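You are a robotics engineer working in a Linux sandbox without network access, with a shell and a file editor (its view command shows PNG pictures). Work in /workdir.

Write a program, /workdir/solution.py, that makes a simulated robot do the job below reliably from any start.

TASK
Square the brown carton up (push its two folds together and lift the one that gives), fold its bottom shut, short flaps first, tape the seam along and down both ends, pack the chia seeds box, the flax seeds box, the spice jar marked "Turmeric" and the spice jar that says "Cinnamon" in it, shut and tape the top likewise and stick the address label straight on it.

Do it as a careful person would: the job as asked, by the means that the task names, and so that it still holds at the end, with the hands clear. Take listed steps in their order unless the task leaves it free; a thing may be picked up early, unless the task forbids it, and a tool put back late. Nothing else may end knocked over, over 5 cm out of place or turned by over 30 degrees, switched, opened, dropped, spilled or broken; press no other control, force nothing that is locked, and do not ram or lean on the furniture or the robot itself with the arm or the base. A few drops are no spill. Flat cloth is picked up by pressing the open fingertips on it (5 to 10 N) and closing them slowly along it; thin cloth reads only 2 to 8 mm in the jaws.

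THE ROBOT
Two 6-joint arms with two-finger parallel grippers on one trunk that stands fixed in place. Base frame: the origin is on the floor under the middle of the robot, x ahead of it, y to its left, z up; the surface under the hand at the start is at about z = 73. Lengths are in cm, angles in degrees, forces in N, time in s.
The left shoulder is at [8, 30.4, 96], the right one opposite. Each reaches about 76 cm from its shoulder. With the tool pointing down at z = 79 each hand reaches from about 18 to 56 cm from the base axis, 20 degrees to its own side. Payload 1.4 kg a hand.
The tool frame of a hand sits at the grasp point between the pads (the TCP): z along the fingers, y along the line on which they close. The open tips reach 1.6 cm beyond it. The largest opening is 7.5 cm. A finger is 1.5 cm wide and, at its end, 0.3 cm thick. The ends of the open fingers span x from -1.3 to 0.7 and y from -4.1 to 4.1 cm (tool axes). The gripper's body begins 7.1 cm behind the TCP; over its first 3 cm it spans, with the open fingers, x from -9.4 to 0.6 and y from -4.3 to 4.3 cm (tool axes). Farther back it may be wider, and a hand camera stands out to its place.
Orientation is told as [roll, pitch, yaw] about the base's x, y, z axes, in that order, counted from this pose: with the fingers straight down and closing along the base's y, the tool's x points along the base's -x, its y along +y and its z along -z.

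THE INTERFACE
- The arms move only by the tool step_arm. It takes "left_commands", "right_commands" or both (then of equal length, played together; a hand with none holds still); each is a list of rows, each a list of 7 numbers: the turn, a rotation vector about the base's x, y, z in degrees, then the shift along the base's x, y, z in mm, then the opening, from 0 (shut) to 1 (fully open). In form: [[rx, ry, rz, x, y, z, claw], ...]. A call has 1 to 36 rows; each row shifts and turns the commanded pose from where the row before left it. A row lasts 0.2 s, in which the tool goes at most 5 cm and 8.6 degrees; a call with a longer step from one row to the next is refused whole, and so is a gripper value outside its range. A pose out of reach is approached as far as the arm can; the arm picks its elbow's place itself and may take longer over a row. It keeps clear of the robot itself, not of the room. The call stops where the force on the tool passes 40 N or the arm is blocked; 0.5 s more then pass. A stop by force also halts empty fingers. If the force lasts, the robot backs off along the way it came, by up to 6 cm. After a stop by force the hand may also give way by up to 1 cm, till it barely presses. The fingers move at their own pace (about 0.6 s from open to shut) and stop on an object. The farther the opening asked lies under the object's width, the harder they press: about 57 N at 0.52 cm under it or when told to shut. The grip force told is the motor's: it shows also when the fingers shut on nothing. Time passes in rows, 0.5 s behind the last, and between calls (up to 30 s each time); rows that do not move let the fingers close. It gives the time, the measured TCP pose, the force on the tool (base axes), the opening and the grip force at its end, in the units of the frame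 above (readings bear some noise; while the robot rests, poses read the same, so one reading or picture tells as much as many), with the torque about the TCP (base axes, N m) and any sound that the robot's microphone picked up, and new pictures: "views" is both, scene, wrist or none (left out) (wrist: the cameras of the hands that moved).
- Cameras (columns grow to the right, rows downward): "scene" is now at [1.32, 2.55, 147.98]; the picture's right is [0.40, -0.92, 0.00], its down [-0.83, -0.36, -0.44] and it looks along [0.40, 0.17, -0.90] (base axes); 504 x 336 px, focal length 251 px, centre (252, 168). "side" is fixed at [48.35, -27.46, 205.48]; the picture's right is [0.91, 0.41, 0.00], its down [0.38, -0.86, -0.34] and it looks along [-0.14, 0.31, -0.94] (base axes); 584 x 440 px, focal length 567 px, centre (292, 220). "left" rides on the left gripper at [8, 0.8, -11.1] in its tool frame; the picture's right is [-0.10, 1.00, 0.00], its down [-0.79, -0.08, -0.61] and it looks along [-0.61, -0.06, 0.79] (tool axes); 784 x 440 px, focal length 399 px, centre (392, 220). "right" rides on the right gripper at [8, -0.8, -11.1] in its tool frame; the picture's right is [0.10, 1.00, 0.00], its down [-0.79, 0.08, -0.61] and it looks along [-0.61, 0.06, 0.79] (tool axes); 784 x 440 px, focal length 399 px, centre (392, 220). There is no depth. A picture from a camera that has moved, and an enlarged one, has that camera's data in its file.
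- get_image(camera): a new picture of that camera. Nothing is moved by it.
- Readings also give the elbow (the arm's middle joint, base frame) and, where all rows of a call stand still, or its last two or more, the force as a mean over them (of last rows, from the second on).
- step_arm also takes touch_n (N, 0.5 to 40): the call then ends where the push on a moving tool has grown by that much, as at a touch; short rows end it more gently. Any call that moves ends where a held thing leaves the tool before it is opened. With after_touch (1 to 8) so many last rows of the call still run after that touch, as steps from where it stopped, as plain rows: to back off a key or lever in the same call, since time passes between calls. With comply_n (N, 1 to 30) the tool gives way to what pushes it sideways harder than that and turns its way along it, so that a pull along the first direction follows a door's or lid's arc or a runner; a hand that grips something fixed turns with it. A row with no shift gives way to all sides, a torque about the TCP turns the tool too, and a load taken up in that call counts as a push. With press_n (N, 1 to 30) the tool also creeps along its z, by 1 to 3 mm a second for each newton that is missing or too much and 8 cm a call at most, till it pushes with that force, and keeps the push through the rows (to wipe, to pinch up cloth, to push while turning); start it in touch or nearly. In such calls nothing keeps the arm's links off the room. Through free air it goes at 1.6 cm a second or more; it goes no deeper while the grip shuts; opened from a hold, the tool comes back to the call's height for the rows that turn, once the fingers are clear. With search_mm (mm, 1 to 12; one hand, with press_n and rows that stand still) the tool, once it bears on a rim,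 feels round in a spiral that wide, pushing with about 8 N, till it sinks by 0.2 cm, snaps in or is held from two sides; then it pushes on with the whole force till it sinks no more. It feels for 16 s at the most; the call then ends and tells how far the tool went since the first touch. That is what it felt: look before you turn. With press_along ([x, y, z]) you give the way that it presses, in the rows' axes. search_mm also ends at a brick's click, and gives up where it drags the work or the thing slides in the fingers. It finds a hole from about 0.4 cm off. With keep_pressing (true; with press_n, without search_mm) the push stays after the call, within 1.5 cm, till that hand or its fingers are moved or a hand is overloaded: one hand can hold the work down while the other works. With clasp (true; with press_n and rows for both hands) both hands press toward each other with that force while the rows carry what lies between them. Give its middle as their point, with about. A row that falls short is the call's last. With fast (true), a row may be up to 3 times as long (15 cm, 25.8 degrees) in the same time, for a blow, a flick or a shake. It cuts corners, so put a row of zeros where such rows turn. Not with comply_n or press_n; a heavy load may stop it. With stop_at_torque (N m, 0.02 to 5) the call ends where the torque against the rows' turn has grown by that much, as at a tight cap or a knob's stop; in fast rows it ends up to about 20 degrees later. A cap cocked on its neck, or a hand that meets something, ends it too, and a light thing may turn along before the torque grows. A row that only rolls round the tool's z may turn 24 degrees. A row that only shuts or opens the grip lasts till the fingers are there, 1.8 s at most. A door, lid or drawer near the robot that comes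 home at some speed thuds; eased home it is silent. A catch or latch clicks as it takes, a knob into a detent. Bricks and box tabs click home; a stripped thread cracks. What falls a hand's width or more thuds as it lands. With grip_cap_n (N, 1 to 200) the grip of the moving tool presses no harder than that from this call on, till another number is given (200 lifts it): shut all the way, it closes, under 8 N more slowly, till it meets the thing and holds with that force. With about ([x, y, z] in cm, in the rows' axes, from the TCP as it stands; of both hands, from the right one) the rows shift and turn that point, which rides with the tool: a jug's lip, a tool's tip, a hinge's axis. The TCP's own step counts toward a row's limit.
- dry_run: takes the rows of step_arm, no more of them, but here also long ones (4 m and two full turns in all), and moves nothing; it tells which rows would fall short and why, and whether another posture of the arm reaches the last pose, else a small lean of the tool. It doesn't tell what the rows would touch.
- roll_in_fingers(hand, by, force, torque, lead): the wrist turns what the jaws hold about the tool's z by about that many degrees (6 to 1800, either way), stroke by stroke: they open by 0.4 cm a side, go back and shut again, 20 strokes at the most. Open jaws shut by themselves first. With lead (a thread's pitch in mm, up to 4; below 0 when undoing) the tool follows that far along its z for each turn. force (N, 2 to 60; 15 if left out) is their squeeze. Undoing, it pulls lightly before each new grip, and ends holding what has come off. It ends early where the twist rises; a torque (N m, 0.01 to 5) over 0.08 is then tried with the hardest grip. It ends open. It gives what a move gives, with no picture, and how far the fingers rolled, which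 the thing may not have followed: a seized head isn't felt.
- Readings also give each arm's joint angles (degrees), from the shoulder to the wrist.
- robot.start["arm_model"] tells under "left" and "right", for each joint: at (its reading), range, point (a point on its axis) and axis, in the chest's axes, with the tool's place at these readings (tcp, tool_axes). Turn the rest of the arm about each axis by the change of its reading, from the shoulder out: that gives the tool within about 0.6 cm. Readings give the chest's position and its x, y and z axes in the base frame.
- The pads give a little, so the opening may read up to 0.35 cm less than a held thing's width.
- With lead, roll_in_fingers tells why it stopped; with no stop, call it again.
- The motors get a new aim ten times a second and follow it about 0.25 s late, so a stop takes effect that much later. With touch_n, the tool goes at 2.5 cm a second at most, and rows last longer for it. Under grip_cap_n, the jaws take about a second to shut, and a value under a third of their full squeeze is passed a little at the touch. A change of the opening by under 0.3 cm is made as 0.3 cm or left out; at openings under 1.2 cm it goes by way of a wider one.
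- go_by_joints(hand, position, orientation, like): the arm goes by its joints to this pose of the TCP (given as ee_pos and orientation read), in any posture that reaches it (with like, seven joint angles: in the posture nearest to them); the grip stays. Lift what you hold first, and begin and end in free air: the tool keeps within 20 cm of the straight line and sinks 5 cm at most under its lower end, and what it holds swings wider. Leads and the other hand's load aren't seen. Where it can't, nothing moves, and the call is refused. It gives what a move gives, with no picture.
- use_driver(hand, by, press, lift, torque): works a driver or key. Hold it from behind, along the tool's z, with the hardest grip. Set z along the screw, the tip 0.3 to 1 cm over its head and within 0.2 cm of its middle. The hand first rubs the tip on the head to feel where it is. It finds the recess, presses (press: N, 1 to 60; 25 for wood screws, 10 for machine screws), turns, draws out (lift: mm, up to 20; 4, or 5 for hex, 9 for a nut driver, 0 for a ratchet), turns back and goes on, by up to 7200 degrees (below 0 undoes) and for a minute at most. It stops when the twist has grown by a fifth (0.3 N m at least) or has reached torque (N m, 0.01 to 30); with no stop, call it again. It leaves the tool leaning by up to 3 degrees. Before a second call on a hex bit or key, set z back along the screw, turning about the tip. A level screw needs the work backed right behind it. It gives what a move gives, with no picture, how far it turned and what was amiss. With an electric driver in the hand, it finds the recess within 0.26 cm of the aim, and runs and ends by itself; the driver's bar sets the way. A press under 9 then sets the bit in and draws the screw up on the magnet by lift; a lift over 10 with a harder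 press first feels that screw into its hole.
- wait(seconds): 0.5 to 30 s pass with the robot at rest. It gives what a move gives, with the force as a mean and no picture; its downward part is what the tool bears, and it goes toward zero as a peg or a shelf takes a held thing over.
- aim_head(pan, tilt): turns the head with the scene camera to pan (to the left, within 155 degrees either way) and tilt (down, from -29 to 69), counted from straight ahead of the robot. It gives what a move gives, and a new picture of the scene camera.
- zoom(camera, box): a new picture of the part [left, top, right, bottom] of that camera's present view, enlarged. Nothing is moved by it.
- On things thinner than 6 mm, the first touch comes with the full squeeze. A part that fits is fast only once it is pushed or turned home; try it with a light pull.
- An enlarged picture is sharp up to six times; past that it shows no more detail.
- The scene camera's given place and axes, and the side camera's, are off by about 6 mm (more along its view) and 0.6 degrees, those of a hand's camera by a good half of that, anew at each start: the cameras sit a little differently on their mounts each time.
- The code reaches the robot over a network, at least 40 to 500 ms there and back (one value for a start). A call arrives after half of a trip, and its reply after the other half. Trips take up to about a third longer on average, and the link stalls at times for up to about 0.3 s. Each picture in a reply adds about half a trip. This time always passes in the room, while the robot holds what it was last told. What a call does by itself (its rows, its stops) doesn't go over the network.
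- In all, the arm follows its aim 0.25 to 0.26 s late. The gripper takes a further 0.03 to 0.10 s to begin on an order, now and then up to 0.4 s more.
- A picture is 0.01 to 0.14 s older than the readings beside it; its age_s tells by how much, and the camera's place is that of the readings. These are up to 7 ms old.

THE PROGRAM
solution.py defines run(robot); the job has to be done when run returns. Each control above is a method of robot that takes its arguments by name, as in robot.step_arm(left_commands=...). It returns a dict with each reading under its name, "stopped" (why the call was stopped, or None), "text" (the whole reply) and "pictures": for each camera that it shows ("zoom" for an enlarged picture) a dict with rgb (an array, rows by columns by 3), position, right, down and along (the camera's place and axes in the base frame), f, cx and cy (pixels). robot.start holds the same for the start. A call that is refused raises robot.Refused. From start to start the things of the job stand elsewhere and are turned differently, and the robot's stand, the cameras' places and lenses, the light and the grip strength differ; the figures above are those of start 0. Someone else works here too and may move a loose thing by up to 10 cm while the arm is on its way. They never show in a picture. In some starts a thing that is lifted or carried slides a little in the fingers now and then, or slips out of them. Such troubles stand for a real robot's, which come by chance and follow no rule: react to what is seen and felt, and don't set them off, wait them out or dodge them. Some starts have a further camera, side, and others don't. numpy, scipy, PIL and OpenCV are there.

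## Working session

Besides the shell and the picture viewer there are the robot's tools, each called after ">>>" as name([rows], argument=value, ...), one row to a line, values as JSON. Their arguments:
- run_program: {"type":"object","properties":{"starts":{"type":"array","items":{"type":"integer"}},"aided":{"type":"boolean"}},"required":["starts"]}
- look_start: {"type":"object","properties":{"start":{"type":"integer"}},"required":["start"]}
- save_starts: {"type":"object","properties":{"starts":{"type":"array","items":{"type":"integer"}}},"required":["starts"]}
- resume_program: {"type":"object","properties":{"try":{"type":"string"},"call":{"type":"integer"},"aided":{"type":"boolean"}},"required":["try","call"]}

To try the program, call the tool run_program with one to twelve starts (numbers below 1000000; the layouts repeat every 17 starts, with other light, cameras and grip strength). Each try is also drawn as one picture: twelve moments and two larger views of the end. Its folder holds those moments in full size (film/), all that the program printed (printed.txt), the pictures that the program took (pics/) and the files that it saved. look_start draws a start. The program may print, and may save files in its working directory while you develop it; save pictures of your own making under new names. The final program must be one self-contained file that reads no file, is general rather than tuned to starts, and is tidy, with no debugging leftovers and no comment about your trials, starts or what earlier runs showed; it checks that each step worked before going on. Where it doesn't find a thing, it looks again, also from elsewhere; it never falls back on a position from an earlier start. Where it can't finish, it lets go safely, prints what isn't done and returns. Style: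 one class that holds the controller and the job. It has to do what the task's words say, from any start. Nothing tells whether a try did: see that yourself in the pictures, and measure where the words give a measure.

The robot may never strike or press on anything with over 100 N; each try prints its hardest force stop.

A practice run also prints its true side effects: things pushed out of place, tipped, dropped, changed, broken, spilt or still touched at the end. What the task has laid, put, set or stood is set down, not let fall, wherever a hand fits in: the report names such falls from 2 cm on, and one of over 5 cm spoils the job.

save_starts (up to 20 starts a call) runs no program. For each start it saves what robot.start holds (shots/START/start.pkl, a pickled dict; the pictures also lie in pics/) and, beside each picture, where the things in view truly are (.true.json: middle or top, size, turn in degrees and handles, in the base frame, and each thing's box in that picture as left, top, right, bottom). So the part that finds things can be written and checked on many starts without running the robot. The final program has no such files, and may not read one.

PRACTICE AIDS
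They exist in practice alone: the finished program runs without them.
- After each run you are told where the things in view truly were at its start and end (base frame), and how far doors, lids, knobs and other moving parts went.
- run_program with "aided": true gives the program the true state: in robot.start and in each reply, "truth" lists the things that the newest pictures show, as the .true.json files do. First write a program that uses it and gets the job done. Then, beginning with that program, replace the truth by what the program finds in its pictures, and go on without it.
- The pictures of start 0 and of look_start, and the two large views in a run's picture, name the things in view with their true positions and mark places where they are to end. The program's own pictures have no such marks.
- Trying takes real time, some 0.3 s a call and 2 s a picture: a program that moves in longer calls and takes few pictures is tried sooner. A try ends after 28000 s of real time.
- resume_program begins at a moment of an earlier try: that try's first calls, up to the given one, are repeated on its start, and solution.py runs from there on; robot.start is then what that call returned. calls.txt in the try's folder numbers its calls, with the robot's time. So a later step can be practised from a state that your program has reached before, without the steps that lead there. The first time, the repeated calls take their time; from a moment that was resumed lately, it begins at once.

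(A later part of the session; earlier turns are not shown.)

```bash
cd /workdir && cat src/b_vision.py | sed -n 1,164p; sed -n 197,250p src/b_vision.py
```

```text
# ---------------------------------------------------------------- fitting shapes to pictures

def tones(rgb):
    """Lightness, blueness and greenness; the last two hardly change with the strength of the light."""
    mix = np.array([[1 / 3, -1, -.5], [1 / 3, 0, 1], [1 / 3, 1, -.5]], np.float32)
    return np.log(rgb.astype(np.float32) + 8) @ mix


def edge_field(picture, blur):
    """How clearly an edge runs through each pixel, as a vector that points at twice the angle of its normal."""
    fields = picture.setdefault('fields', {})
    blur = max(.8, 2 ** (round(2 * math.log2(blur)) / 2))
    if blur not in fields:
        step = max(1, int(blur / 1.3))
        height, width = np.array(picture['rgb'].shape[:2]) // step
        image = tones(cv2.resize(picture['rgb'][:height * step, :width * step], (width, height),
                                 interpolation=cv2.INTER_AREA))
        image = cv2.GaussianBlur(image, (0, 0), blur / step) * np.float32((1, 2.5, 2))
        gx, gy = (cv2.Sobel(image, -1, *order) * math.hypot(blur, 1) / step / 3.2 for order in ((1, 0), (0, 1)))
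        tensor = np.stack([(gx * gx - gy * gy).sum(-1), 2 * (gx * gy).sum(-1), (gx * gx + gy * gy).sum(-1)], -1)
        tensor = cv2.GaussianBlur(tensor, (0, 0), .7)
        energy = tensor[..., 2]
        ridge = energy / (cv2.dilate(energy, np.ones((3, 3))) + 1e-9)
        fields[blur] = tensor[..., :2] * (ridge / (energy + .16**2))[..., None], step
    return fields[blur]


def box_edges(solid):
    points = corners(solid)
    return points[[(a, a | bit) for bit in (1, 2, 4) for a in range(8) if not a & bit], :]


def ring_edges(frame, centre, radius, count=24):
    angles = np.linspace(0, 360, count + 1)
    points = apply(frame, centre + radius * (1.004 * np.outer(cos(angles), X) + np.outer(sin(angles), Y)))
    return np.stack([points[:-1], points[1:]], 1)


def hidden(eye, points, solids, balls=None):
    """Which points lie behind boxes or balls."""
    result = np.zeros(len(points), bool)
    for frame, half in solids:
        start, way = (eye - frame[:3, 3]) @ frame[:3, :3], (points - eye) @ frame[:3, :3] + 1e-9
        ends = (np.array([-1, 1])[:, None, None] * np.maximum(half - .04, .001) - start) / way
        enter, leave = ends.min(0).max(-1), ends.max(0).min(-1)
        result |= (enter < leave) & (enter < .999) & (leave > 0)
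    if balls is not None:
        offsets = balls[0] - eye
        along = (unit(points - eye) @ offsets.T).clip(0, np.linalg.norm(points - eye, axis=1)[:, None])
        reached = eye + unit(points - eye)[:, None] * along[..., None]
        result |= (np.linalg.norm(reached - balls[0], axis=-1) < balls[1]).any(1)
    return result


def edge_points(picture, model, values, blur):
    """Points along the visible edges of a model, as a function of its values, and how well points fit those edges."""
    edges, solids = model(values)
    counts = np.ceil(np.linalg.norm(edges[:, 1] - edges[:, 0], axis=1) / max(.5, 1.5 * blur)).astype(int)
    which = np.repeat(np.arange(len(edges)), counts)
    share = np.concatenate([(np.arange(count) + .5) / count for count in counts])[:, None]
    points, direction = edges[which, 0] * (1 - share) + edges[which, 1] * share, unit(edges[which, 1] - edges[which, 0])
    depth = (points - picture['position']) @ picture['along']
    pixels = project(picture, points)
    tangent = (project(picture, points + .1 * direction) - pixels) * 10 * depth[:, None] / picture['f']
    seen = ((depth > 3) & (pixels > 2).all(1) & (pixels < np.array(picture['rgb'].shape[1::-1]) - 3).all(1)
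            & ~hidden(picture['position'], points, solids + picture.get('solids', []), picture.get('balls')))
    weights = np.linalg.norm(tangent[seen], axis=1).clip(0, 1)
    tangent = unit(tangent[seen])
    normal = np.stack([tangent[:, 1]**2 - tangent[:, 0]**2, -2 * tangent[:, 0] * tangent[:, 1]], -1)
    field, step = edge_field(picture, blur * picture['f'] / max(3, np.median(depth)))

    def points_at(other_values):
        lines = model(other_values)[0][which[seen]]
        return lines[:, 0] * (1 - share[seen]) + lines[:, 1] * share[seen]

    def score(moved_pixels):
        if not seen.any():
            return np.zeros(len(moved_pixels))
        return (sample(field, (moved_pixels + .5) / step - .5) * normal).sum(-1).clip(-.1, 1) @ weights

    return points_at, score, weights.sum()


def edge_scorer(picture, model, values, spread, blur):
    """A function that tells for many small changes of a model's values how well its edges fit, and its highest score."""
    points_at, score, weight = edge_points(picture, model, values, blur)
    pixels = project(picture, points_at(values))
    slopes = np.stack([project(picture, points_at(values + .02 * change)) - pixels for change in np.diag(spread)]) / .02
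    return lambda changes: score(pixels + np.tensordot(changes, slopes, 1)), weight


def scan(picture, model, values, offsets):
    """How well a model's edges fit when it is shifted by each of many offsets."""
    points_at, score, weight = edge_points(picture, model, values, .35)
    return score(project(picture, points_at(values).astype(np.float32) + offsets[:, None])) / (weight + 10)


def fit_model(pictures, model, guess, spread, blurs=(.7, .35, .18, .08), pull=.01):
    """Moves a model's values, each within about its spread, until its edges lie on those of the pictures.

    The model turns values into edges and the boxes that hide them. Returns the values and a score up to 1.
    """
    random = np.random.default_rng(0)
    guess, spread = np.array(guess, float), np.array(spread, float)
    values, reach, quality = guess, .8, 0
    for blur in blurs:
        scorers = [edge_scorer(picture, model, values, spread, blur) for picture in pictures]
        total = sum(weight for _, weight in scorers) + 10
        best, scatter = np.zeros(len(guess)), np.full(len(guess), reach)
        for count in (900, 300, 300, 200, 200, 200):
            trials = random.normal(size=(count, len(guess))) * scatter
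            alone = np.eye(len(guess))[random.integers(len(guess), size=count // 3)]
            trials[:count // 3] = alone * random.normal(size=alone.shape) * reach
            trials[0] = 0
            trials += best
            scores = sum(score(trials) for score, _ in scorers) / total
            order = np.argsort(pull * ((trials + (values - guess) / spread)**2).sum(1) - scores)[:12]
            best, quality = trials[order[0]], scores[order[0]]
            scatter = np.minimum(trials[order].std(0) + .1 * scatter, .8 * scatter)
        values, reach = values + best * spread, reach * .45
    return values, quality


def fit_best(pictures, model, guesses, spread, keep=3, blurs=(.7, .35, .18, .08)):
    """Fits from many guesses roughly, and from the best of those finely."""
    rough = sorted((fit_model(pictures, model, guess, spread, blurs[:2]) for guess in guesses), key=lambda f: -f[1])
    return max((fit_model(pictures, model, values, np.array(spread) / 3, blurs[1:]) for values, _ in rough[:keep]),
               key=lambda fit: fit[1])


def silhouette(picture, solids):
    mask = np.zeros(picture['rgb'].shape[:2], np.uint8)
    for solid in solids:
        cv2.fillConvexPoly(mask, cv2.convexHull((8 * project(picture, corners(solid))).astype(np.int32)), 1, shift=3)
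    return mask > 0


def uncovered(picture):
    """1 for the pixels that no arm hides, else 0."""
    free = np.ones(picture['rgb'].shape[:2], np.float32)
    for centre, radius in zip(*picture.get('balls', ((), ()))):
        distance = (centre - picture['position']) @ picture['along']
        if distance > radius + 1:
            cv2.circle(free, project(picture, centre).astype(int).tolist(), int(radius * picture['f'] / distance), 0, -1)
    return free


def overlap(picture, solids):
    """How well boxes cover the pixels of a picture that look like them, and no others; 1 at best."""
    inside, likeness = silhouette(picture, solids), picture['likeness']
    depth = (solids[0][0][:3, 3] - picture['position']) @ picture['along']
    away = cv2.distanceTransform((~inside).astype(np.uint8), cv2.DIST_L2, 3) * depth / picture['f']
    around = (away > .45) & (away < 3.5)
    return (likeness[inside].sum() - likeness[around].clip(0, 1).sum()) / (abs(likeness[inside]).sum() + 50)


def slide_over(picture, solids):
    """The level shift that lays boxes best over the pixels that look like them."""
    mask, middle = silhouette(picture, solids), np.mean([frame[:3, 3] for frame, _ in solids], 0)
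    left, top, width, height = cv2.boundingRect(mask.astype(np.uint8))
    fit = cv2.matchTemplate(picture['likeness'], mask[top:top + height, left:left + width].astype(np.float32), cv2.TM_CCORR)
    return on_level(picture, project(picture, middle) + cv2.minMaxLoc(fit)[3] - (left, top), middle[2]) - middle


def grain(image):
    """The fine pattern of a top view with its contrast evened out; 0 where nothing is known."""
    known = np.isfinite(image[..., 0]).astype(np.float32)
    light = np.nan_to_num(image[..., 0] + image[..., 1])
    fine, coarse = (cv2.GaussianBlur(light, (0, 0), s) / (cv2.GaussianBlur(known, (0, 0), s) + 1e-6) for s in (.9, 4.5))
    return np.tanh((fine - coarse) / .05) * cv2.erode(known, np.ones((3, 3)))


def match_patches(pattern, reference, half, reach):
    """For patches of a pattern: their row and column, their shift in the reference, and how firmly it is fixed."""
    matches = []
    margin = half + reach
    for i, j in zip(*grid(*(range(margin, size - margin, half) for size in pattern.shape))):
        patch = pattern[i - half:i + half + 1, j - half:j + half + 1]
        window = reference[i - margin:i + margin + 1, j - margin:j + margin + 1]
        if (patch != 0).mean() < .6 or (window != 0).mean() < .6:
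            continue
        fit = cv2.matchTemplate(window, patch, cv2.TM_CCOEFF_NORMED)
        u, v = np.unravel_index(fit.argmax(), fit.shape)
        if fit[u, v] > .35 and 0 < min(u, v) and max(u, v) < 2 * reach:
            peak = fit[u - 1:u + 2, v - 1:v + 2].astype(float)
            mixed = (peak[0, 2] + peak[2, 0] - peak[0, 0] - peak[2, 2]) / 4
            bend = np.array([[-np.diff(peak[:, 1], 2)[0], mixed], [mixed, -np.diff(peak[1], 2)[0]]])
            strengths, axes = np.linalg.eigh(bend)
            if strengths[0] > .002:
                rise = np.array([peak[2, 1] - peak[0, 1], peak[1, 2] - peak[1, 0]]) / 2
                offset = np.array([u, v]) - reach + np.linalg.solve(bend, rise).clip(-1, 1)
                matches.append((i, j, offset, np.sqrt(np.minimum(strengths / .1, 1))[:, None] * axes.T))
    return matches


def best_places(evidence, points, size, count, against=2.5, yaws=range(0, 180, 5)):
    """Where (x, y, yaw) a rectangle covers more of the evidence than a band around it does."""
    pitch = points[1, 0, 0] - points[0, 0, 0]
    reach = int((np.hypot(*size) / 2 + against) / pitch) + 1
    u, v = np.mgrid[-reach:reach + 1, -reach:reach + 1] * pitch
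    scores = []
    for yaw in yaws:
        beyond = np.maximum(abs(u * cos(yaw) + v * sin(yaw)) - size[0] / 2, abs(v * cos(yaw) - u * sin(yaw)) - size[1] / 2)
        inside, band = beyond < 0, (beyond >= 0) & (beyond < against)
        kernel = inside / inside.sum() - band / band.sum()
        scores.append(cv2.filter2D(np.nan_to_num(evidence).astype(np.float32), -1, kernel.astype(np.float32)))
    scores, places = np.array(scores), []
    for _ in range(count):
        k, i, j = np.unravel_index(scores.argmax(), scores.shape)
        places.append(np.array([*points[i, j, :2], yaws[k]]))
        scores[:, np.linalg.norm(points - points[i, j], axis=-1) < .8 * min(size)] = -9
    return places
```

```bash
cd /workdir && cat > /tmp/e.py <<'E'
from tools.ed import sub
sub('c_control.py','''            return (self.clearance(hand, way, obstacles) >= needed).all()
''','''            same_posture = abs(self.solve(hand, self.pose_at(hand, way))[0] - way).max() < 2
            return same_posture and (self.clearance(hand, way, obstacles) >= needed).all()
''')
E
PYTHONPATH=. python3 /tmp/e.py; time python3 tools/mock3.py dev/allm.py 0 1 2 3 5 7 9 12 13 2>&1 | cut -c1-200 | grep -v "^The carton\|why"
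```

```text
0 mock ok t=1210 cpu=22
1 mock ok t=1166 cpu=20
2 mock ok t=1179 cpu=19
3 mock ok t=1206 cpu=21
5 mock ok t=1176 cpu=18
7 mock ok t=1168 cpu=20
9 mock ok t=1176 cpu=19
12 mock ok t=1192 cpu=18
13 mock ok t=1190 cpu=17
real	2m56.422s
user	2m46.960s
sys	0m9.284s
```

```bash
cd /workdir && ./build dev/all.py
```

```text
(no output)
```

>>> run_program(starts=[85,86,87,90,91,94,95,97,98,99,151,152], aided=true)

```text
start 85: the program ran to its end; ended at 1728 s after 676 calls; force stops 0; side effects: none; picture: runs/087_start85/film.png
truly, at the start (base frame, cm): brown carton middle [33.4, -1.2, 73.2], turned -84.0 degrees; chia seeds box middle [35.5, 38.8, 77.2], turned -134.0 degrees; brown carton inside top [29.2, -1.6, 79.8], turned -84.0 degrees; flax seeds box middle [27.5, 31.7, 77.2], turned -143.0 degrees; spice jar middle [29.7, 45.1, 77.0], turned -128.0 degrees; spice jar middle [21.9, 38.1, 77.0], turned -146.0 degrees; address label middle [38.4, 27.8, 81.0], turned -138.0 degrees; lid middle [21.9, 38.1, 79.9], turned -146.0 degrees; lid middle [29.7, 45.1, 79.9], turned -128.0 degrees; brown carton left bottom flap middle [25.4, 0.6, 73.8], turned to 0.0 degrees (shut 90.0, open 0.0); brown carton left wall middle [33.1, 1.3, 73.8], turned to 2.0 degrees (shut 90.0, open 0.0); brown carton front bottom flap middle [25.3, -2.0, 73.2], turned to 0.0 degrees (shut 90.0, open 0.0); parcel parts tray middle [34.3, 32.4, 73.4], turned -138.0 degrees; brown carton left top flap middle [40.8, 2.1, 73.8], turned to 0.0 degrees (shut 90.0, open 0.0); label feeder middle [40.9, 25.0, 77.2], turned -138.0 degrees; brown carton front top flap middle [41.5, -0.4, 73.2], turned to 0.0 degrees (shut 90.0, open 0.0)
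truly, at the end (base frame, cm): brown carton middle [50.8, -13.2, 78.0], turned -49.0 degrees; chia seeds box middle [49.7, -18.8, 77.4], turned -141.0 degrees; brown carton inside top [45.8, -17.5, 73.8], turned -49.0 degrees; flax seeds box middle [45.3, -13.2, 77.4], turned 41.0 degrees; spice jar middle [45.3, -22.5, 77.2], turned -133.0 degrees; spice jar middle [41.6, -17.2, 77.2], turned -102.0 degrees; address label middle [47.6, -15.7, 83.0], turned -140.0 degrees; red tape gun middle [33.5, -42.3, 76.4], turned 2.0 degrees; parcel fittings tray middle [33.0, -42.7, 73.4], turned -89.0 degrees; parcel parts tray middle [34.3, 32.4, 73.4], turned -138.0 degrees; label feeder middle [40.9, 25.0, 77.2], turned -138.0 degrees; brown carton back wall middle [40.7, -22.0, 78.0], turned to 90.4 degrees (shut 90.0, open 0.0)
truly, parts that move: brown carton left bottom flap turns from 90 (shut) to 0 (open) degrees: 0 at the start, 0 to 109.1 on the way, 89.6 at the end; brown carton left wall turns from 90 (shut) to 0 (open) degrees: 2 at the start, 2 to 91.1 on the way, 89.6 at the end; brown carton front bottom flap turns from 90 (shut) to 0 (open) degrees: 0 at the start, -3.6 to 90.4 on the way, 90 at the end; brown carton left top flap turns from 90 (shut) to 0 (open) degrees: 0 at the start, 0 to 100.1 on the way, 89.9 at the end; brown carton front top flap turns from 90 (shut) to 0 (open) degrees: 0 at the start, -10 to 90.4 on the way, 90.3 at the end; brown carton back bottom flap turns from 90 (shut) to 0 (open) degrees: 0 at the start, -14.2 to 90.4 on the way, 90 at the end; brown carton back wall turns from 90 (shut) to 0 (open) degrees: 178 at the start, 45.5 to 178 on the way, 90.4 at the end; brown carton back top flap turns from 90 (shut) to 0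 (open) degrees: 0 at the start, -1.4 to 90.4 on the way, 90.2 at the end
   TROUBLE an arm was stopped: stopped in row 6 (left hand): the held thing left the tool;
The carton is packed, taped and labelled.

start 86: the program ran to its end; ended at 1573 s after 590 calls; force stops 0; side effects: none; picture: runs/087_start86/film.png
truly, at the start (base frame, cm): brown carton middle [40.9, -8.2, 73.2], turned -102.0 degrees; chia seeds box middle [47.4, 16.7, 77.2], turned 97.0 degrees; brown carton inside top [36.8, -7.4, 79.8], turned -102.0 degrees; flax seeds box middle [46.8, 27.3, 77.2], turned 88.0 degrees; spice jar middle [55.9, 17.3, 77.0], turned 103.0 degrees; spice jar middle [55.3, 27.8, 77.0], turned 85.0 degrees; address label middle [37.0, 21.3, 81.0], turned 93.0 degrees; label feeder middle [33.2, 21.1, 77.2], turned 93.0 degrees; brown carton left bottom flap middle [33.8, -4.2, 73.8], turned to 0.0 degrees (shut 90.0, open 0.0); brown carton front bottom flap middle [32.9, -6.6, 73.2], turned to 0.0 degrees (shut 90.0, open 0.0); parcel parts tray middle [43.1, 21.6, 73.4], turned 93.0 degrees; lid middle [55.3, 27.8, 79.9], turned 85.0 degrees; brown carton left wall middle [41.4, -5.8, 73.8], turned to 2.0 degrees (shut 90.0, open 0.0); brown carton back bottom flap middle [30.3, -19.3, 74.0], turned to 0.0 degrees (shut 90.0, open 0.0); lid middle [55.9, 17.3, 79.9], turned 103.0 degrees; brown carton back wall middle [38.3, -20.9, 74.0], turned to 178.0 degrees (shut 90.0, open 0.0)
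truly, at the end (base frame, cm): brown carton middle [51.9, -14.2, 78.0], turned -48.0 degrees; chia seeds box middle [50.7, -19.7, 77.4], turned -139.0 degrees; brown carton inside top [46.9, -18.6, 73.8], turned -48.0 degrees; flax seeds box middle [46.7, -14.9, 77.4], turned -138.0 degrees; spice jar middle [46.8, -23.4, 77.2], turned -70.0 degrees; spice jar middle [42.6, -18.7, 77.2], turned -140.0 degrees; address label middle [49.0, -16.5, 83.0], turned 42.0 degrees; red tape gun middle [44.4, -49.0, 76.4], turned 11.0 degrees; parcel fittings tray middle [44.3, -49.2, 73.4], turned -79.0 degrees; label feeder middle [33.2, 21.1, 77.2], turned 93.0 degrees; brown carton back wall middle [42.0, -23.2, 78.0], turned to 90.6 degrees (shut 90.0, open 0.0)
truly, parts that move: brown carton left bottom flap turns from 90 (shut) to 0 (open) degrees: 0 at the start, 0 to 106.1 on the way, 89.6 at the end; brown carton front bottom flap turns from 90 (shut) to 0 (open) degrees: 0 at the start, -1.5 to 90.4 on the way, 90 at the end; brown carton left wall turns from 90 (shut) to 0 (open) degrees: 2 at the start, 2 to 91.4 on the way, 89.4 at the end; brown carton back bottom flap turns from 90 (shut) to 0 (open) degrees: 0 at the start, -13.5 to 90.4 on the way, 90 at the end; brown carton back wall turns from 90 (shut) to 0 (open) degrees: 178 at the start, 45.2 to 178 on the way, 90.6 at the end; brown carton left top flap turns from 90 (shut) to 0 (open) degrees: 0 at the start, 0 to 99.4 on the way, 89.9 at the end; brown carton front top flap turns from 90 (shut) to 0 (open) degrees: 0 at the start, -10.4 to 90.4 on the way, 90.2 at the end; brown carton back top flap turns from 90 (shut) to 0 (open) degrees: 0 at the start, -0.5 to 90.4 on the way, 90.2 at the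 end
The carton is packed, taped and labelled.

start 87: the program ran to its end; ended at 1736 s after 688 calls; force stops 5, the hardest at 44 N; side effects: none; picture: runs/087_start87/film.png
truly, at the start (base frame, cm): brown carton middle [40.4, -10.0, 73.2], turned -94.0 degrees; chia seeds box middle [32.5, 17.2, 77.2], turned 21.0 degrees; brown carton inside top [36.2, -9.7, 79.8], turned -94.0 degrees; flax seeds box middle [42.7, 20.3, 77.2], turned 12.0 degrees; spice jar middle [35.2, 9.1, 77.0], turned 27.0 degrees; spice jar middle [45.2, 12.2, 77.0], turned 9.0 degrees; address label middle [34.5, 28.4, 81.0], turned 17.0 degrees; label feeder middle [33.4, 32.0, 77.2], turned 17.0 degrees; lid middle [35.2, 9.1, 79.9], turned 27.0 degrees; parcel parts tray middle [36.3, 22.5, 73.4], turned 17.0 degrees; lid middle [45.2, 12.2, 79.9], turned 9.0 degrees; brown carton left bottom flap middle [32.8, -6.9, 73.8], turned to 0.0 degrees (shut 90.0, open 0.0); brown carton front bottom flap middle [32.2, -9.4, 73.2], turned to 0.0 degrees (shut 90.0, open 0.0); brown carton left wall middle [40.5, -7.4, 73.8], turned to 2.0 degrees (shut 90.0, open 0.0); brown carton back bottom flap middle [31.4, -22.4, 74.0], turned to 0.0 degrees (shut 90.0, open 0.0); brown carton back wall middle [39.5, -22.9, 74.0], turned to 178.0 degrees (shut 90.0, open 0.0)
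truly, at the end (base frame, cm): brown carton middle [41.1, -11.9, 78.0], turned -102.0 degrees; chia seeds box middle [36.0, -14.3, 77.4], turned 160.0 degrees; brown carton inside top [34.6, -10.4, 73.8], turned -102.0 degrees; flax seeds box middle [37.8, -7.9, 77.4], turned -16.0 degrees; spice jar middle [31.2, -12.1, 75.8], turned 154.0 degrees; spice jar middle [32.9, -6.3, 77.2], turned 28.0 degrees; address label middle [34.5, 28.4, 81.0], turned 17.0 degrees; red tape gun middle [38.4, -48.1, 76.4], turned 21.0 degrees; parcel fittings tray middle [37.9, -45.6, 73.4], turned -93.0 degrees; label feeder middle [33.4, 32.0, 77.2], turned 17.0 degrees; brown carton right top flap middle [32.6, -19.4, 85.7], turned to 1.3 degrees (shut 90.0, open 0.0); brown carton right wall middle [32.6, -19.4, 78.0], turned to 89.6 degrees (shut 90.0, open 0.0)
truly, parts that move: brown carton left bottom flap turns from 90 (shut) to 0 (open) degrees: 0 at the start, -0.1 to 109.3 on the way, 89.7 at the end; brown carton front bottom flap turns from 90 (shut) to 0 (open) degrees: 0 at the start, -2 to 90.4 on the way, 90 at the end; brown carton left wall turns from 90 (shut) to 0 (open) degrees: 2 at the start, 2 to 89.8 on the way, 89.6 at the end; brown carton back bottom flap turns from 90 (shut) to 0 (open) degrees: 0 at the start, -13.3 to 90.4 on the way, 90.1 at the end; brown carton back wall turns from 90 (shut) to 0 (open) degrees: 178 at the start, 46.5 to 178 on the way, 90.4 at the end; brown carton left top flap turns from 90 (shut) to 0 (open) degrees: 0 at the start, -12.9 to 0.9 on the way, 0.5 at the end; brown carton front top flap turns from 90 (shut) to 0 (open) degrees: 0 at the start, -11.3 to 1.4 on the way, 0.7 at the end; brown carton back top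 flap turns from 90 (shut) to 0 (open) degrees: 0 at the start, 0 to 6.3 on the way, 5.7 at the end
   TROUBLE could not bring the carton to its place
   TROUBLE an arm was stopped: stopped in row 20 (right hand): the force on the tool passe
   TROUBLE an arm was stopped: stopped in row 24 (right hand): the force on the tool passe
   TROUBLE an arm was stopped: stopped in row 24 (right hand): the force on the tool passe
Gave up: an arm was stopped: stopped in row 19 (right hand): the force on the tool passed

start 90: the program ran to its end; ended at 1637 s after 591 calls; force stops 0; side effects: none; picture: runs/087_start90/film.png
truly, at the start (base frame, cm): brown carton middle [34.4, -13.4, 73.2], turned -92.0 degrees; chia seeds box middle [36.9, 15.4, 77.2], turned -87.0 degrees; brown carton inside top [30.2, -13.3, 79.8], turned -92.0 degrees; flax seeds box middle [36.7, 4.7, 77.2], turned -96.0 degrees; spice jar middle [28.4, 15.4, 77.0], turned -81.0 degrees; spice jar middle [28.2, 4.9, 77.0], turned -99.0 degrees; address label middle [46.9, 10.0, 81.0], turned -91.0 degrees; lid middle [28.4, 15.4, 79.9], turned -81.0 degrees; lid middle [28.2, 4.9, 79.9], turned -99.0 degrees; parcel parts tray middle [40.8, 10.1, 73.4], turned -91.0 degrees; brown carton left bottom flap middle [26.7, -10.7, 73.8], turned to 0.0 degrees (shut 90.0, open 0.0); brown carton left wall middle [34.5, -10.9, 73.8], turned to 2.0 degrees (shut 90.0, open 0.0); brown carton front bottom flap middle [26.3, -13.2, 73.2], turned to 0.0 degrees (shut 90.0, open 0.0); brown carton back bottom flap middle [25.9, -26.2, 74.0], turned to 0.0 degrees (shut 90.0, open 0.0); brown carton back wall middle [34.1, -26.4, 74.0], turned to 178.0 degrees (shut 90.0, open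 0.0); label feeder middle [50.7, 10.0, 77.2], turned -91.0 degrees
truly, at the end (base frame, cm): brown carton middle [51.8, -14.8, 78.0], turned -51.0 degrees; chia seeds box middle [50.3, -19.9, 77.4], turned -141.0 degrees; flax seeds box middle [46.6, -15.4, 77.4], turned 40.0 degrees; spice jar middle [45.6, -23.7, 77.2], turned -102.0 degrees; spice jar middle [41.7, -18.3, 77.2], turned -132.0 degrees; address label middle [48.8, -16.9, 83.0], turned -139.0 degrees; red tape gun middle [39.5, -48.6, 76.4], turned -3.0 degrees; parcel fittings tray middle [39.4, -48.6, 73.4], turned -93.0 degrees; brown carton back wall middle [41.4, -23.3, 78.0], turned to 90.2 degrees (shut 90.0, open 0.0); brown carton back top flap middle [44.0, -21.2, 82.8], turned to 90.2 degrees (shut 90.0, open 0.0); lid middle [45.6, -23.7, 80.1], turned -102.0 degrees
truly, parts that move: brown carton left bottom flap turns from 90 (shut) to 0 (open) degrees: 0 at the start, 0 to 106.5 on the way, 89.6 at the end; brown carton left wall turns from 90 (shut) to 0 (open) degrees: 2 at the start, 2 to 131.4 on the way, 89.8 at the end; brown carton front bottom flap turns from 90 (shut) to 0 (open) degrees: 0 at the start, -1.4 to 90.4 on the way, 90 at the end; brown carton back bottom flap turns from 90 (shut) to 0 (open) degrees: 0 at the start, -13.6 to 90.4 on the way, 90 at the end; brown carton back wall turns from 90 (shut) to 0 (open) degrees: 178 at the start, 45 to 178 on the way, 90.2 at the end; brown carton left top flap turns from 90 (shut) to 0 (open) degrees: 0 at the start, 0 to 99.9 on the way, 89.9 at the end; brown carton front top flap turns from 90 (shut) to 0 (open) degrees: 0 at the start, -11.6 to 90.4 on the way, 90.2 at the end; brown carton back top flap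 turns from 90 (shut) to 0 (open) degrees: 0 at the start, 0 to 90.4 on the way, 90.2 at the end
The carton is packed, taped and labelled.

start 91: the program ran to its end; ended at 1654 s after 642 calls; force stops 0; side effects: none; picture: runs/087_start91/film.png
truly, at the start (base frame, cm): brown carton middle [44.8, -28.2, 73.2], turned 29.0 degrees; chia seeds box middle [45.8, 25.4, 77.2], turned -154.0 degrees; brown carton inside top [46.8, -31.9, 79.8], turned 29.0 degrees; flax seeds box middle [35.9, 21.4, 77.2], turned -163.0 degrees; spice jar middle [42.4, 33.2, 77.0], turned -148.0 degrees; spice jar middle [32.7, 29.2, 77.0], turned -166.0 degrees; address label middle [44.8, 14.1, 81.0], turned -158.0 degrees; lid middle [32.7, 29.2, 79.9], turned -166.0 degrees; label feeder middle [46.3, 10.6, 77.2], turned -158.0 degrees; lid middle [42.4, 33.2, 79.9], turned -148.0 degrees; parcel parts tray middle [42.5, 19.8, 73.4], turned -158.0 degrees; brown carton left top flap middle [38.9, -22.6, 73.8], turned to 0.0 degrees (shut 90.0, open 0.0); brown carton front top flap middle [40.9, -21.0, 73.2], turned to 0.0 degrees (shut 90.0, open 0.0); brown carton left wall middle [42.6, -29.4, 73.8], turned to 2.0 degrees (shut 90.0, open 0.0); brown carton back top flap middle [52.3, -14.8, 74.0], turned to 0.0 degrees (shut 90.0, open 0.0); brown carton right top flap middle [54.7, -14.0, 73.4], turned to -0.0 degrees (shut 90.0, open 0.0)
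truly, at the end (base frame, cm): brown carton middle [52.6, -14.4, 78.0], turned -50.0 degrees; chia seeds box middle [51.6, -19.7, 77.4], turned -140.0 degrees; brown carton inside top [47.5, -18.7, 73.8], turned -50.0 degrees; flax seeds box middle [47.0, -14.9, 77.4], turned -139.0 degrees; spice jar middle [47.1, -23.6, 77.2], turned -107.0 degrees; spice jar middle [42.7, -18.6, 77.2], turned -126.0 degrees; address label middle [49.7, -16.7, 83.0], turned -139.0 degrees; red tape gun middle [44.7, -57.2, 76.4], turned -7.0 degrees; parcel fittings tray middle [44.5, -57.5, 73.4], turned -98.0 degrees; brown carton back wall middle [42.5, -23.1, 78.0], turned to 90.6 degrees (shut 90.0, open 0.0)
truly, parts that move: brown carton left top flap turns from 90 (shut) to 0 (open) degrees: 0 at the start, 0 to 99.9 on the way, 89.9 at the end; brown carton front top flap turns from 90 (shut) to 0 (open) degrees: 0 at the start, -10.7 to 90.4 on the way, 90.2 at the end; brown carton left wall turns from 90 (shut) to 0 (open) degrees: 2 at the start, 2 to 135 on the way, 89.4 at the end; brown carton back top flap turns from 90 (shut) to 0 (open) degrees: 0 at the start, -0.8 to 90.4 on the way, 90.2 at the end; brown carton right top flap turns from 90 (shut) to 0 (open) degrees: -0 at the start, -0.1 to 99.9 on the way, 89.9 at the end; brown carton back wall turns from 90 (shut) to 0 (open) degrees: 178 at the start, 45 to 178 on the way, 90.6 at the end; brown carton left bottom flap turns from 90 (shut) to 0 (open) degrees: 0 at the start, 0 to 106.7 on the way, 89.6 at the end; brown carton front bottom flap turns from 90 (shut) to 0 (open) degrees: 0 at the start, -0.8 to 90.4 on the way, 90 at the end
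The carton is packed, taped and labelled.

start 94: the program ran to its end; ended at 1565 s after 590 calls; force stops 0; side effects: none; picture: runs/087_start94/film.png
truly, at the start (base frame, cm): brown carton middle [42.8, -20.7, 73.2], turned -42.0 degrees; chia seeds box middle [34.0, 11.9, 77.2], turned 4.0 degrees; brown carton inside top [40.0, -23.9, 79.8], turned -42.0 degrees; flax seeds box middle [44.7, 11.9, 77.2], turned -5.0 degrees; spice jar middle [34.3, 3.4, 77.0], turned 10.0 degrees; spice jar middle [44.8, 3.4, 77.0], turned -8.0 degrees; address label middle [39.2, 22.0, 81.0], turned 0.0 degrees; lid middle [34.3, 3.4, 79.9], turned 10.0 degrees; lid middle [44.8, 3.4, 79.9], turned -8.0 degrees; parcel parts tray middle [39.2, 15.9, 73.4], turned 0.0 degrees; label feeder middle [39.2, 25.8, 77.2], turned 0.0 degrees; brown carton left bottom flap middle [35.7, -24.8, 73.8], turned to 0.0 degrees (shut 90.0, open 0.0); brown carton left wall middle [41.0, -19.0, 73.8], turned to 2.0 degrees (shut 90.0, open 0.0); brown carton front bottom flap middle [37.3, -26.7, 73.2], turned to 0.0 degrees (shut 90.0, open 0.0); brown carton left top flap middle [46.2, -13.3, 73.8], turned to 0.0 degrees (shut 90.0, open 0.0); brown carton front top flap middle [48.3, -14.7, 73.2], turned to 0.0 degrees (shut 90.0, open 0.0)
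truly, at the end (base frame, cm): brown carton middle [51.8, -14.9, 78.0], turned -50.0 degrees; brown carton inside top [46.7, -19.2, 73.8], turned -50.0 degrees; flax seeds box middle [46.5, -15.7, 77.4], turned 39.0 degrees; spice jar middle [45.9, -23.9, 77.2], turned 5.0 degrees; spice jar middle [43.0, -19.9, 77.1], turned 51.0 degrees; address label middle [49.2, -16.7, 83.0], turned -140.0 degrees; red tape gun middle [42.8, -55.4, 76.4], turned 2.0 degrees; parcel fittings tray middle [43.2, -56.3, 73.4], turned -88.0 degrees; label feeder middle [39.2, 25.8, 77.2], turned 0.0 degrees; brown carton back wall middle [41.6, -23.5, 78.0], turned to 90.5 degrees (shut 90.0, open 0.0); brown carton back top flap middle [44.1, -21.4, 82.8], turned to 90.2 degrees (shut 90.0, open 0.0)
truly, parts that move: brown carton left bottom flap turns from 90 (shut) to 0 (open) degrees: 0 at the start, 0 to 108.9 on the way, 89.6 at the end; brown carton left wall turns from 90 (shut) to 0 (open) degrees: 2 at the start, 2 to 128.4 on the way, 89.5 at the end; brown carton front bottom flap turns from 90 (shut) to 0 (open) degrees: 0 at the start, -4.1 to 90.4 on the way, 90 at the end; brown carton left top flap turns from 90 (shut) to 0 (open) degrees: 0 at the start, 0 to 99.9 on the way, 89.9 at the end; brown carton front top flap turns from 90 (shut) to 0 (open) degrees: 0 at the start, -10.8 to 90.4 on the way, 90.2 at the end; brown carton back bottom flap turns from 90 (shut) to 0 (open) degrees: 0 at the start, -13.9 to 90.4 on the way, 90 at the end; brown carton back wall turns from 90 (shut) to 0 (open) degrees: 178 at the start, 48 to 178 on the way, 90.5 at the end; brown carton back top flap turns from 90 (shut) to 0 (open) degrees: 0 at the start, 0 to 90.4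 on the way, 90.2 at the end
The carton is packed, taped and labelled.

start 95: the program ran to its end; ended at 1542 s after 588 calls; force stops 0; side effects: none; picture: runs/087_start95/film.png
truly, at the start (base frame, cm): brown carton middle [40.4, -20.5, 73.2], turned -105.0 degrees; chia seeds box middle [41.2, 14.2, 77.2], turned -85.0 degrees; brown carton inside top [36.4, -19.4, 79.8], turned -105.0 degrees; flax seeds box middle [41.4, 3.5, 77.2], turned -94.0 degrees; spice jar middle [32.7, 13.8, 77.0], turned -79.0 degrees; spice jar middle [32.9, 3.3, 77.0], turned -97.0 degrees; address label middle [51.4, 9.2, 81.0], turned -89.0 degrees; brown carton left bottom flap middle [33.6, -16.0, 73.8], turned to 0.0 degrees (shut 90.0, open 0.0); brown carton left wall middle [41.1, -18.1, 73.8], turned to 2.0 degrees (shut 90.0, open 0.0); brown carton front bottom flap middle [32.6, -18.3, 73.2], turned to 0.0 degrees (shut 90.0, open 0.0); brown carton back bottom flap middle [29.1, -30.9, 74.0], turned to 0.0 degrees (shut 90.0, open 0.0); brown carton back wall middle [37.0, -33.0, 74.0], turned to 178.0 degrees (shut 90.0, open 0.0); brown carton left top flap middle [48.6, -20.2, 73.8], turned to 0.0 degrees (shut 90.0, open 0.0); brown carton front top flap middle [48.3, -22.7, 73.2], turned to 0.0 degrees (shut 90.0, open 0.0); brown carton back top flap middle [44.8, -35.2, 74.0], turned to 0.0 degrees (shut 90.0, open 0.0); lid middle [32.9, 3.3, 79.9], turned -97.0 degrees
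truly, at the end (base frame, cm): brown carton middle [51.6, -14.9, 78.0], turned -50.0 degrees; chia seeds box middle [50.2, -20.1, 77.4], turned -141.0 degrees; brown carton inside top [46.5, -19.2, 73.8], turned -50.0 degrees; flax seeds box middle [46.7, -15.5, 77.4], turned 39.0 degrees; spice jar middle [45.9, -23.6, 77.2], turned 20.0 degrees; spice jar middle [41.6, -18.5, 77.2], turned -103.0 degrees; address label middle [48.3, -16.8, 83.0], turned -140.0 degrees; red tape gun middle [43.5, -58.3, 76.4], turned 2.0 degrees; parcel fittings tray middle [44.2, -58.5, 73.4], turned -88.0 degrees; brown carton back wall middle [41.4, -23.5, 78.0], turned to 90.5 degrees (shut 90.0, open 0.0); brown carton back top flap middle [43.9, -21.4, 82.8], turned to 90.2 degrees (shut 90.0, open 0.0)
truly, parts that move: brown carton left bottom flap turns from 90 (shut) to 0 (open) degrees: 0 at the start, 0 to 109.8 on the way, 89.6 at the end; brown carton left wall turns from 90 (shut) to 0 (open) degrees: 2 at the start, 2 to 132.2 on the way, 89.5 at the end; brown carton front bottom flap turns from 90 (shut) to 0 (open) degrees: 0 at the start, -1.5 to 90.4 on the way, 90 at the end; brown carton back bottom flap turns from 90 (shut) to 0 (open) degrees: 0 at the start, -13 to 90.4 on the way, 90 at the end; brown carton back wall turns from 90 (shut) to 0 (open) degrees: 178 at the start, 45.2 to 178 on the way, 90.5 at the end; brown carton left top flap turns from 90 (shut) to 0 (open) degrees: 0 at the start, 0 to 99.9 on the way, 89.9 at the end; brown carton front top flap turns from 90 (shut) to 0 (open) degrees: 0 at the start, -11.4 to 90.4 on the way, 90.2 at the end; brown carton back top flap turns from 90 (shut) to 0 (open) degrees: 0 at the start,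 0 to 90.4 on the way, 90.2 at the end
The carton is packed, taped and labelled.

start 97: the program ran to its end; ended at 1538 s after 589 calls; force stops 0; side effects: none; picture: runs/087_start97/film.png
truly, at the start (base frame, cm): brown carton middle [40.8, -10.3, 73.2], turned 5.0 degrees; chia seeds box middle [40.4, 27.9, 77.2], turned -20.0 degrees; brown carton inside top [41.2, -14.5, 79.8], turned 5.0 degrees; flax seeds box middle [50.2, 23.5, 77.2], turned -29.0 degrees; spice jar middle [37.2, 20.0, 77.0], turned -14.0 degrees; spice jar middle [46.8, 15.8, 77.0], turned -32.0 degrees; address label middle [49.3, 35.0, 81.0], turned -24.0 degrees; brown carton left top flap middle [37.7, -2.8, 73.8], turned to 0.0 degrees (shut 90.0, open 0.0); brown carton left wall middle [38.3, -10.5, 73.8], turned to 2.0 degrees (shut 90.0, open 0.0); brown carton front top flap middle [40.1, -2.2, 73.2], turned to 0.0 degrees (shut 90.0, open 0.0); brown carton left bottom flap middle [39.0, -18.3, 73.8], turned to 0.0 degrees (shut 90.0, open 0.0); brown carton front bottom flap middle [41.5, -18.4, 73.2], turned to 0.0 degrees (shut 90.0, open 0.0); label feeder middle [50.8, 38.5, 77.2], turned -24.0 degrees; lid middle [37.2, 20.0, 79.9], turned -14.0 degrees; lid middle [46.8, 15.8, 79.9], turned -32.0 degrees; brown carton back top flap middle [53.1, -1.1, 74.0], turned to 0.0 degrees (shut 90.0, open 0.0)
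truly, at the end (base frame, cm): brown carton middle [52.3, -14.6, 78.0], turned -50.0 degrees; chia seeds box middle [51.0, -20.0, 77.4], turned 39.0 degrees; brown carton inside top [47.2, -18.9, 73.8], turned -50.0 degrees; flax seeds box middle [47.3, -15.1, 77.4], turned 39.0 degrees; spice jar middle [46.6, -23.8, 77.2], turned 42.0 degrees; spice jar middle [42.6, -18.7, 77.2], turned 11.0 degrees; address label middle [49.1, -16.6, 83.0], turned -141.0 degrees; red tape gun middle [43.0, -47.5, 76.4], turned 4.0 degrees; parcel fittings tray middle [43.1, -47.3, 73.4], turned -87.0 degrees; label feeder middle [50.8, 38.5, 77.2], turned -24.0 degrees; brown carton back wall middle [42.1, -23.2, 78.0], turned to 90.2 degrees (shut 90.0, open 0.0)
truly, parts that move: brown carton left top flap turns from 90 (shut) to 0 (open) degrees: 0 at the start, -1.2 to 99.9 on the way, 89.9 at the end; brown carton left wall turns from 90 (shut) to 0 (open) degrees: 2 at the start, 2 to 133.5 on the way, 89.8 at the end; brown carton front top flap turns from 90 (shut) to 0 (open) degrees: 0 at the start, -50.7 to 90.4 on the way, 90.3 at the end; brown carton left bottom flap turns from 90 (shut) to 0 (open) degrees: 0 at the start, -0.9 to 103 on the way, 89.6 at the end; brown carton front bottom flap turns from 90 (shut) to 0 (open) degrees: 0 at the start, -7.8 to 90.4 on the way, 90 at the end; brown carton back top flap turns from 90 (shut) to 0 (open) degrees: 0 at the start, -0.7 to 90.4 on the way, 90.2 at the end; brown carton back wall turns from 90 (shut) to 0 (open) degrees: 178 at the start, 46.5 to 178 on the way, 90.2 at the end; brown carton back bottom flap turns from 90 (shut) to 0 (open) degrees: 0 at the start, -12.3 to 90.4 on the way, 90 at the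 end
The carton is packed, taped and labelled.

start 98: the program ran to its end; ended at 1588 s after 580 calls; force stops 0; side effects: none; picture: runs/087_start98/film.png
truly, at the start (base frame, cm): brown carton middle [51.3, -6.9, 73.2], turned -70.0 degrees; chia seeds box middle [55.8, 38.9, 77.2], turned -172.0 degrees; brown carton inside top [47.3, -8.3, 79.8], turned -70.0 degrees; flax seeds box middle [45.1, 38.1, 77.2], turned 179.0 degrees; spice jar middle [55.0, 47.3, 77.0], turned -166.0 degrees; spice jar middle [44.5, 46.6, 77.0], turned 176.0 degrees; address label middle [51.3, 28.4, 81.0], turned -176.0 degrees; brown carton left bottom flap middle [43.1, -7.1, 73.8], turned to 0.0 degrees (shut 90.0, open 0.0); brown carton front bottom flap middle [43.6, -9.6, 73.2], turned to 0.0 degrees (shut 90.0, open 0.0); lid middle [44.5, 46.6, 79.9], turned 176.0 degrees; brown carton left wall middle [50.4, -4.5, 73.8], turned to 2.0 degrees (shut 90.0, open 0.0); brown carton back bottom flap middle [48.0, -21.8, 74.0], turned to 0.0 degrees (shut 90.0, open 0.0); brown carton left top flap middle [57.7, -1.9, 73.8], turned to 0.0 degrees (shut 90.0, open 0.0); lid middle [55.0, 47.3, 79.9], turned -166.0 degrees; label feeder middle [51.6, 24.6, 77.2], turned -176.0 degrees; brown carton front top flap middle [58.9, -4.1, 73.2], turned to 0.0 degrees (shut 90.0, open 0.0)
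truly, at the end (base frame, cm): brown carton middle [45.8, -12.0, 78.0], turned -95.0 degrees; chia seeds box middle [40.8, -15.3, 77.9], turned 175.0 degrees; brown carton inside top [39.2, -11.4, 73.8], turned -95.0 degrees; flax seeds box middle [41.5, -8.8, 77.4], turned 175.0 degrees; spice jar middle [31.1, 5.2, 76.5], turned -156.0 degrees; spice jar middle [44.5, 46.6, 77.0], turned 176.0 degrees; address label middle [51.3, 28.4, 81.0], turned -176.0 degrees; lid middle [44.5, 46.6, 79.9], turned 176.0 degrees; red tape gun middle [47.6, -47.2, 76.4], turned 36.0 degrees; parcel fittings tray middle [49.2, -45.1, 73.4], turned -86.0 degrees; brown carton right top flap middle [38.4, -20.6, 85.7], turned to -1.5 degrees (shut 90.0, open 0.0); brown carton right wall middle [38.4, -20.6, 78.0], turned to 89.9 degrees (shut 90.0, open 0.0)
truly, parts that move: brown carton left bottom flap turns from 90 (shut) to 0 (open) degrees: 0 at the start, -0.9 to 99.5 on the way, 89.8 at the end; brown carton front bottom flap turns from 90 (shut) to 0 (open) degrees: 0 at the start, -31.5 to 90.4 on the way, 90.1 at the end; brown carton left wall turns from 90 (shut) to 0 (open) degrees: 2 at the start, 2 to 129.7 on the way, 89.9 at the end; brown carton back bottom flap turns from 90 (shut) to 0 (open) degrees: 0 at the start, -13.1 to 90.4 on the way, 90.1 at the end; brown carton left top flap turns from 90 (shut) to 0 (open) degrees: 0 at the start, 0 to 0 on the way, -0 at the end; brown carton front top flap turns from 90 (shut) to 0 (open) degrees: 0 at the start, -9.4 to 2.4 on the way, 0.5 at the end; brown carton back wall turns from 90 (shut) to 0 (open) degrees: 178 at the start, 47.5 to 178 on the way, 90.1 at the end; brown carton right bottom flap turns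 from 90 (shut) to 0 (open) degrees: -0 at the start, -0.9 to 107.2 on the way, 89.8 at the end
  return _methods._mean(a, axis=axis, dtype=dtype,
  ret = um.true_divide(
   TROUBLE something is in the way of the right hand
   TROUBLE did not find the turmeric jar
Gave up: did not find the turmeric jar. Not done: pack the turmeric jar, pack the cinnamon

start 99: the program ran to its end; ended at 1482 s after 555 calls; force stops 0; side effects: none; picture: runs/087_start99/film.png
truly, at the start (base frame, cm): brown carton middle [39.9, -26.1, 73.2], turned -88.0 degrees; chia seeds box middle [42.0, 12.3, 77.2], turned -93.0 degrees; brown carton inside top [35.7, -26.2, 79.9], turned -88.0 degrees; flax seeds box middle [40.7, 1.6, 77.2], turned -102.0 degrees; spice jar middle [33.5, 13.1, 77.0], turned -87.0 degrees; spice jar middle [32.2, 2.7, 77.0], turned -105.0 degrees; address label middle [51.4, 5.8, 81.0], turned -97.0 degrees; brown carton left bottom flap middle [32.1, -23.8, 73.8], turned to 0.0 degrees (shut 90.0, open 0.0); brown carton left wall middle [39.8, -23.6, 73.8], turned to 2.0 degrees (shut 90.0, open 0.0); brown carton front bottom flap middle [31.8, -26.3, 73.2], turned to -0.0 degrees (shut 90.0, open 0.0); brown carton left top flap middle [47.6, -23.3, 73.8], turned to 0.0 degrees (shut 90.0, open 0.0); lid middle [32.2, 2.7, 79.9], turned -105.0 degrees; brown carton front top flap middle [48.1, -25.8, 73.2], turned to -0.0 degrees (shut 90.0, open 0.0); brown carton back bottom flap middle [32.2, -39.3, 74.0], turned to 0.0 degrees (shut 90.0, open 0.0); brown carton back wall middle [40.3, -39.1, 74.0], turned to 178.0 degrees (shut 90.0, open 0.0); brown carton back top flap middle [48.5, -38.8, 74.0], turned to 0.0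 degrees (shut 90.0, open 0.0)
truly, at the end (base frame, cm): brown carton middle [51.2, -15.7, 78.0], turned -51.0 degrees; chia seeds box middle [50.0, -21.0, 77.4], turned -142.0 degrees; brown carton inside top [46.1, -20.0, 73.8], turned -51.0 degrees; flax seeds box middle [46.0, -16.2, 77.4], turned 38.0 degrees; spice jar middle [45.2, -24.7, 77.2], turned -109.0 degrees; spice jar middle [41.2, -20.0, 77.2], turned -111.0 degrees; address label middle [48.4, -17.7, 83.0], turned -141.0 degrees; red tape gun middle [43.0, -61.4, 76.4], turned 1.0 degrees; parcel fittings tray middle [43.2, -61.9, 73.4], turned -89.0 degrees; brown carton back wall middle [41.0, -24.3, 78.0], turned to 90.6 degrees (shut 90.0, open 0.0); brown carton back top flap middle [43.5, -22.2, 82.8], turned to 90.2 degrees (shut 90.0, open 0.0); lid middle [45.2, -24.7, 80.2], turned -109.0 degrees
truly, parts that move: brown carton left bottom flap turns from 90 (shut) to 0 (open) degrees: 0 at the start, 0 to 108.4 on the way, 89.6 at the end; brown carton left wall turns from 90 (shut) to 0 (open) degrees: 2 at the start, 2 to 133.8 on the way, 89.4 at the end; brown carton front bottom flap turns from 90 (shut) to 0 (open) degrees: -0 at the start, -1.7 to 90.4 on the way, 90 at the end; brown carton left top flap turns from 90 (shut) to 0 (open) degrees: 0 at the start, 0 to 99.2 on the way, 89.9 at the end; brown carton front top flap turns from 90 (shut) to 0 (open) degrees: -0 at the start, -11.3 to 90.4 on the way, 90.2 at the end; brown carton back bottom flap turns from 90 (shut) to 0 (open) degrees: 0 at the start, -14.2 to 90.4 on the way, 90 at the end; brown carton back wall turns from 90 (shut) to 0 (open) degrees: 178 at the start, 46.2 to 178 on the way, 90.6 at the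 end; brown carton back top flap turns from 90 (shut) to 0 (open) degrees: 0 at the start, -0.5 to 90.4 on the way, 90.2 at the end
The carton is packed, taped and labelled.

start 151: the program ran to its end; ended at 1252 s after 464 calls; force stops 0; side effects: none; picture: runs/087_start151/film.png
truly, at the start (base frame, cm): brown carton middle [51.7, -17.8, 73.2], turned -101.0 degrees; chia seeds box middle [50.8, 9.1, 77.2], turned 46.0 degrees; brown carton inside top [47.6, -17.0, 79.8], turned -101.0 degrees; flax seeds box middle [58.8, 16.2, 77.2], turned 37.0 degrees; spice jar middle [56.6, 2.9, 77.0], turned 52.0 degrees; spice jar middle [64.4, 9.9, 77.0], turned 34.0 degrees; address label middle [47.9, 20.1, 81.0], turned 42.0 degrees; brown carton left bottom flap middle [44.6, -13.9, 73.8], turned to 0.0 degrees (shut 90.0, open 0.0); brown carton front bottom flap middle [43.8, -16.3, 73.2], turned to 0.0 degrees (shut 90.0, open 0.0); brown carton back bottom flap middle [41.3, -29.0, 74.0], turned to 0.0 degrees (shut 90.0, open 0.0); label feeder middle [45.4, 23.0, 77.2], turned 42.0 degrees; brown carton left wall middle [52.2, -15.4, 73.8], turned to 2.0 degrees (shut 90.0, open 0.0); brown carton back wall middle [49.2, -30.6, 74.0], turned to 178.0 degrees (shut 90.0, open 0.0); lid middle [56.6, 2.9, 79.9], turned 52.0 degrees; brown carton left top flap middle [59.8, -16.8, 73.8], turned to 0.0 degrees (shut 90.0, open 0.0); brown carton front top flap middle [59.7, -19.4, 73.2], turned to 0.0 degrees (shut 90.0, open 0.0)
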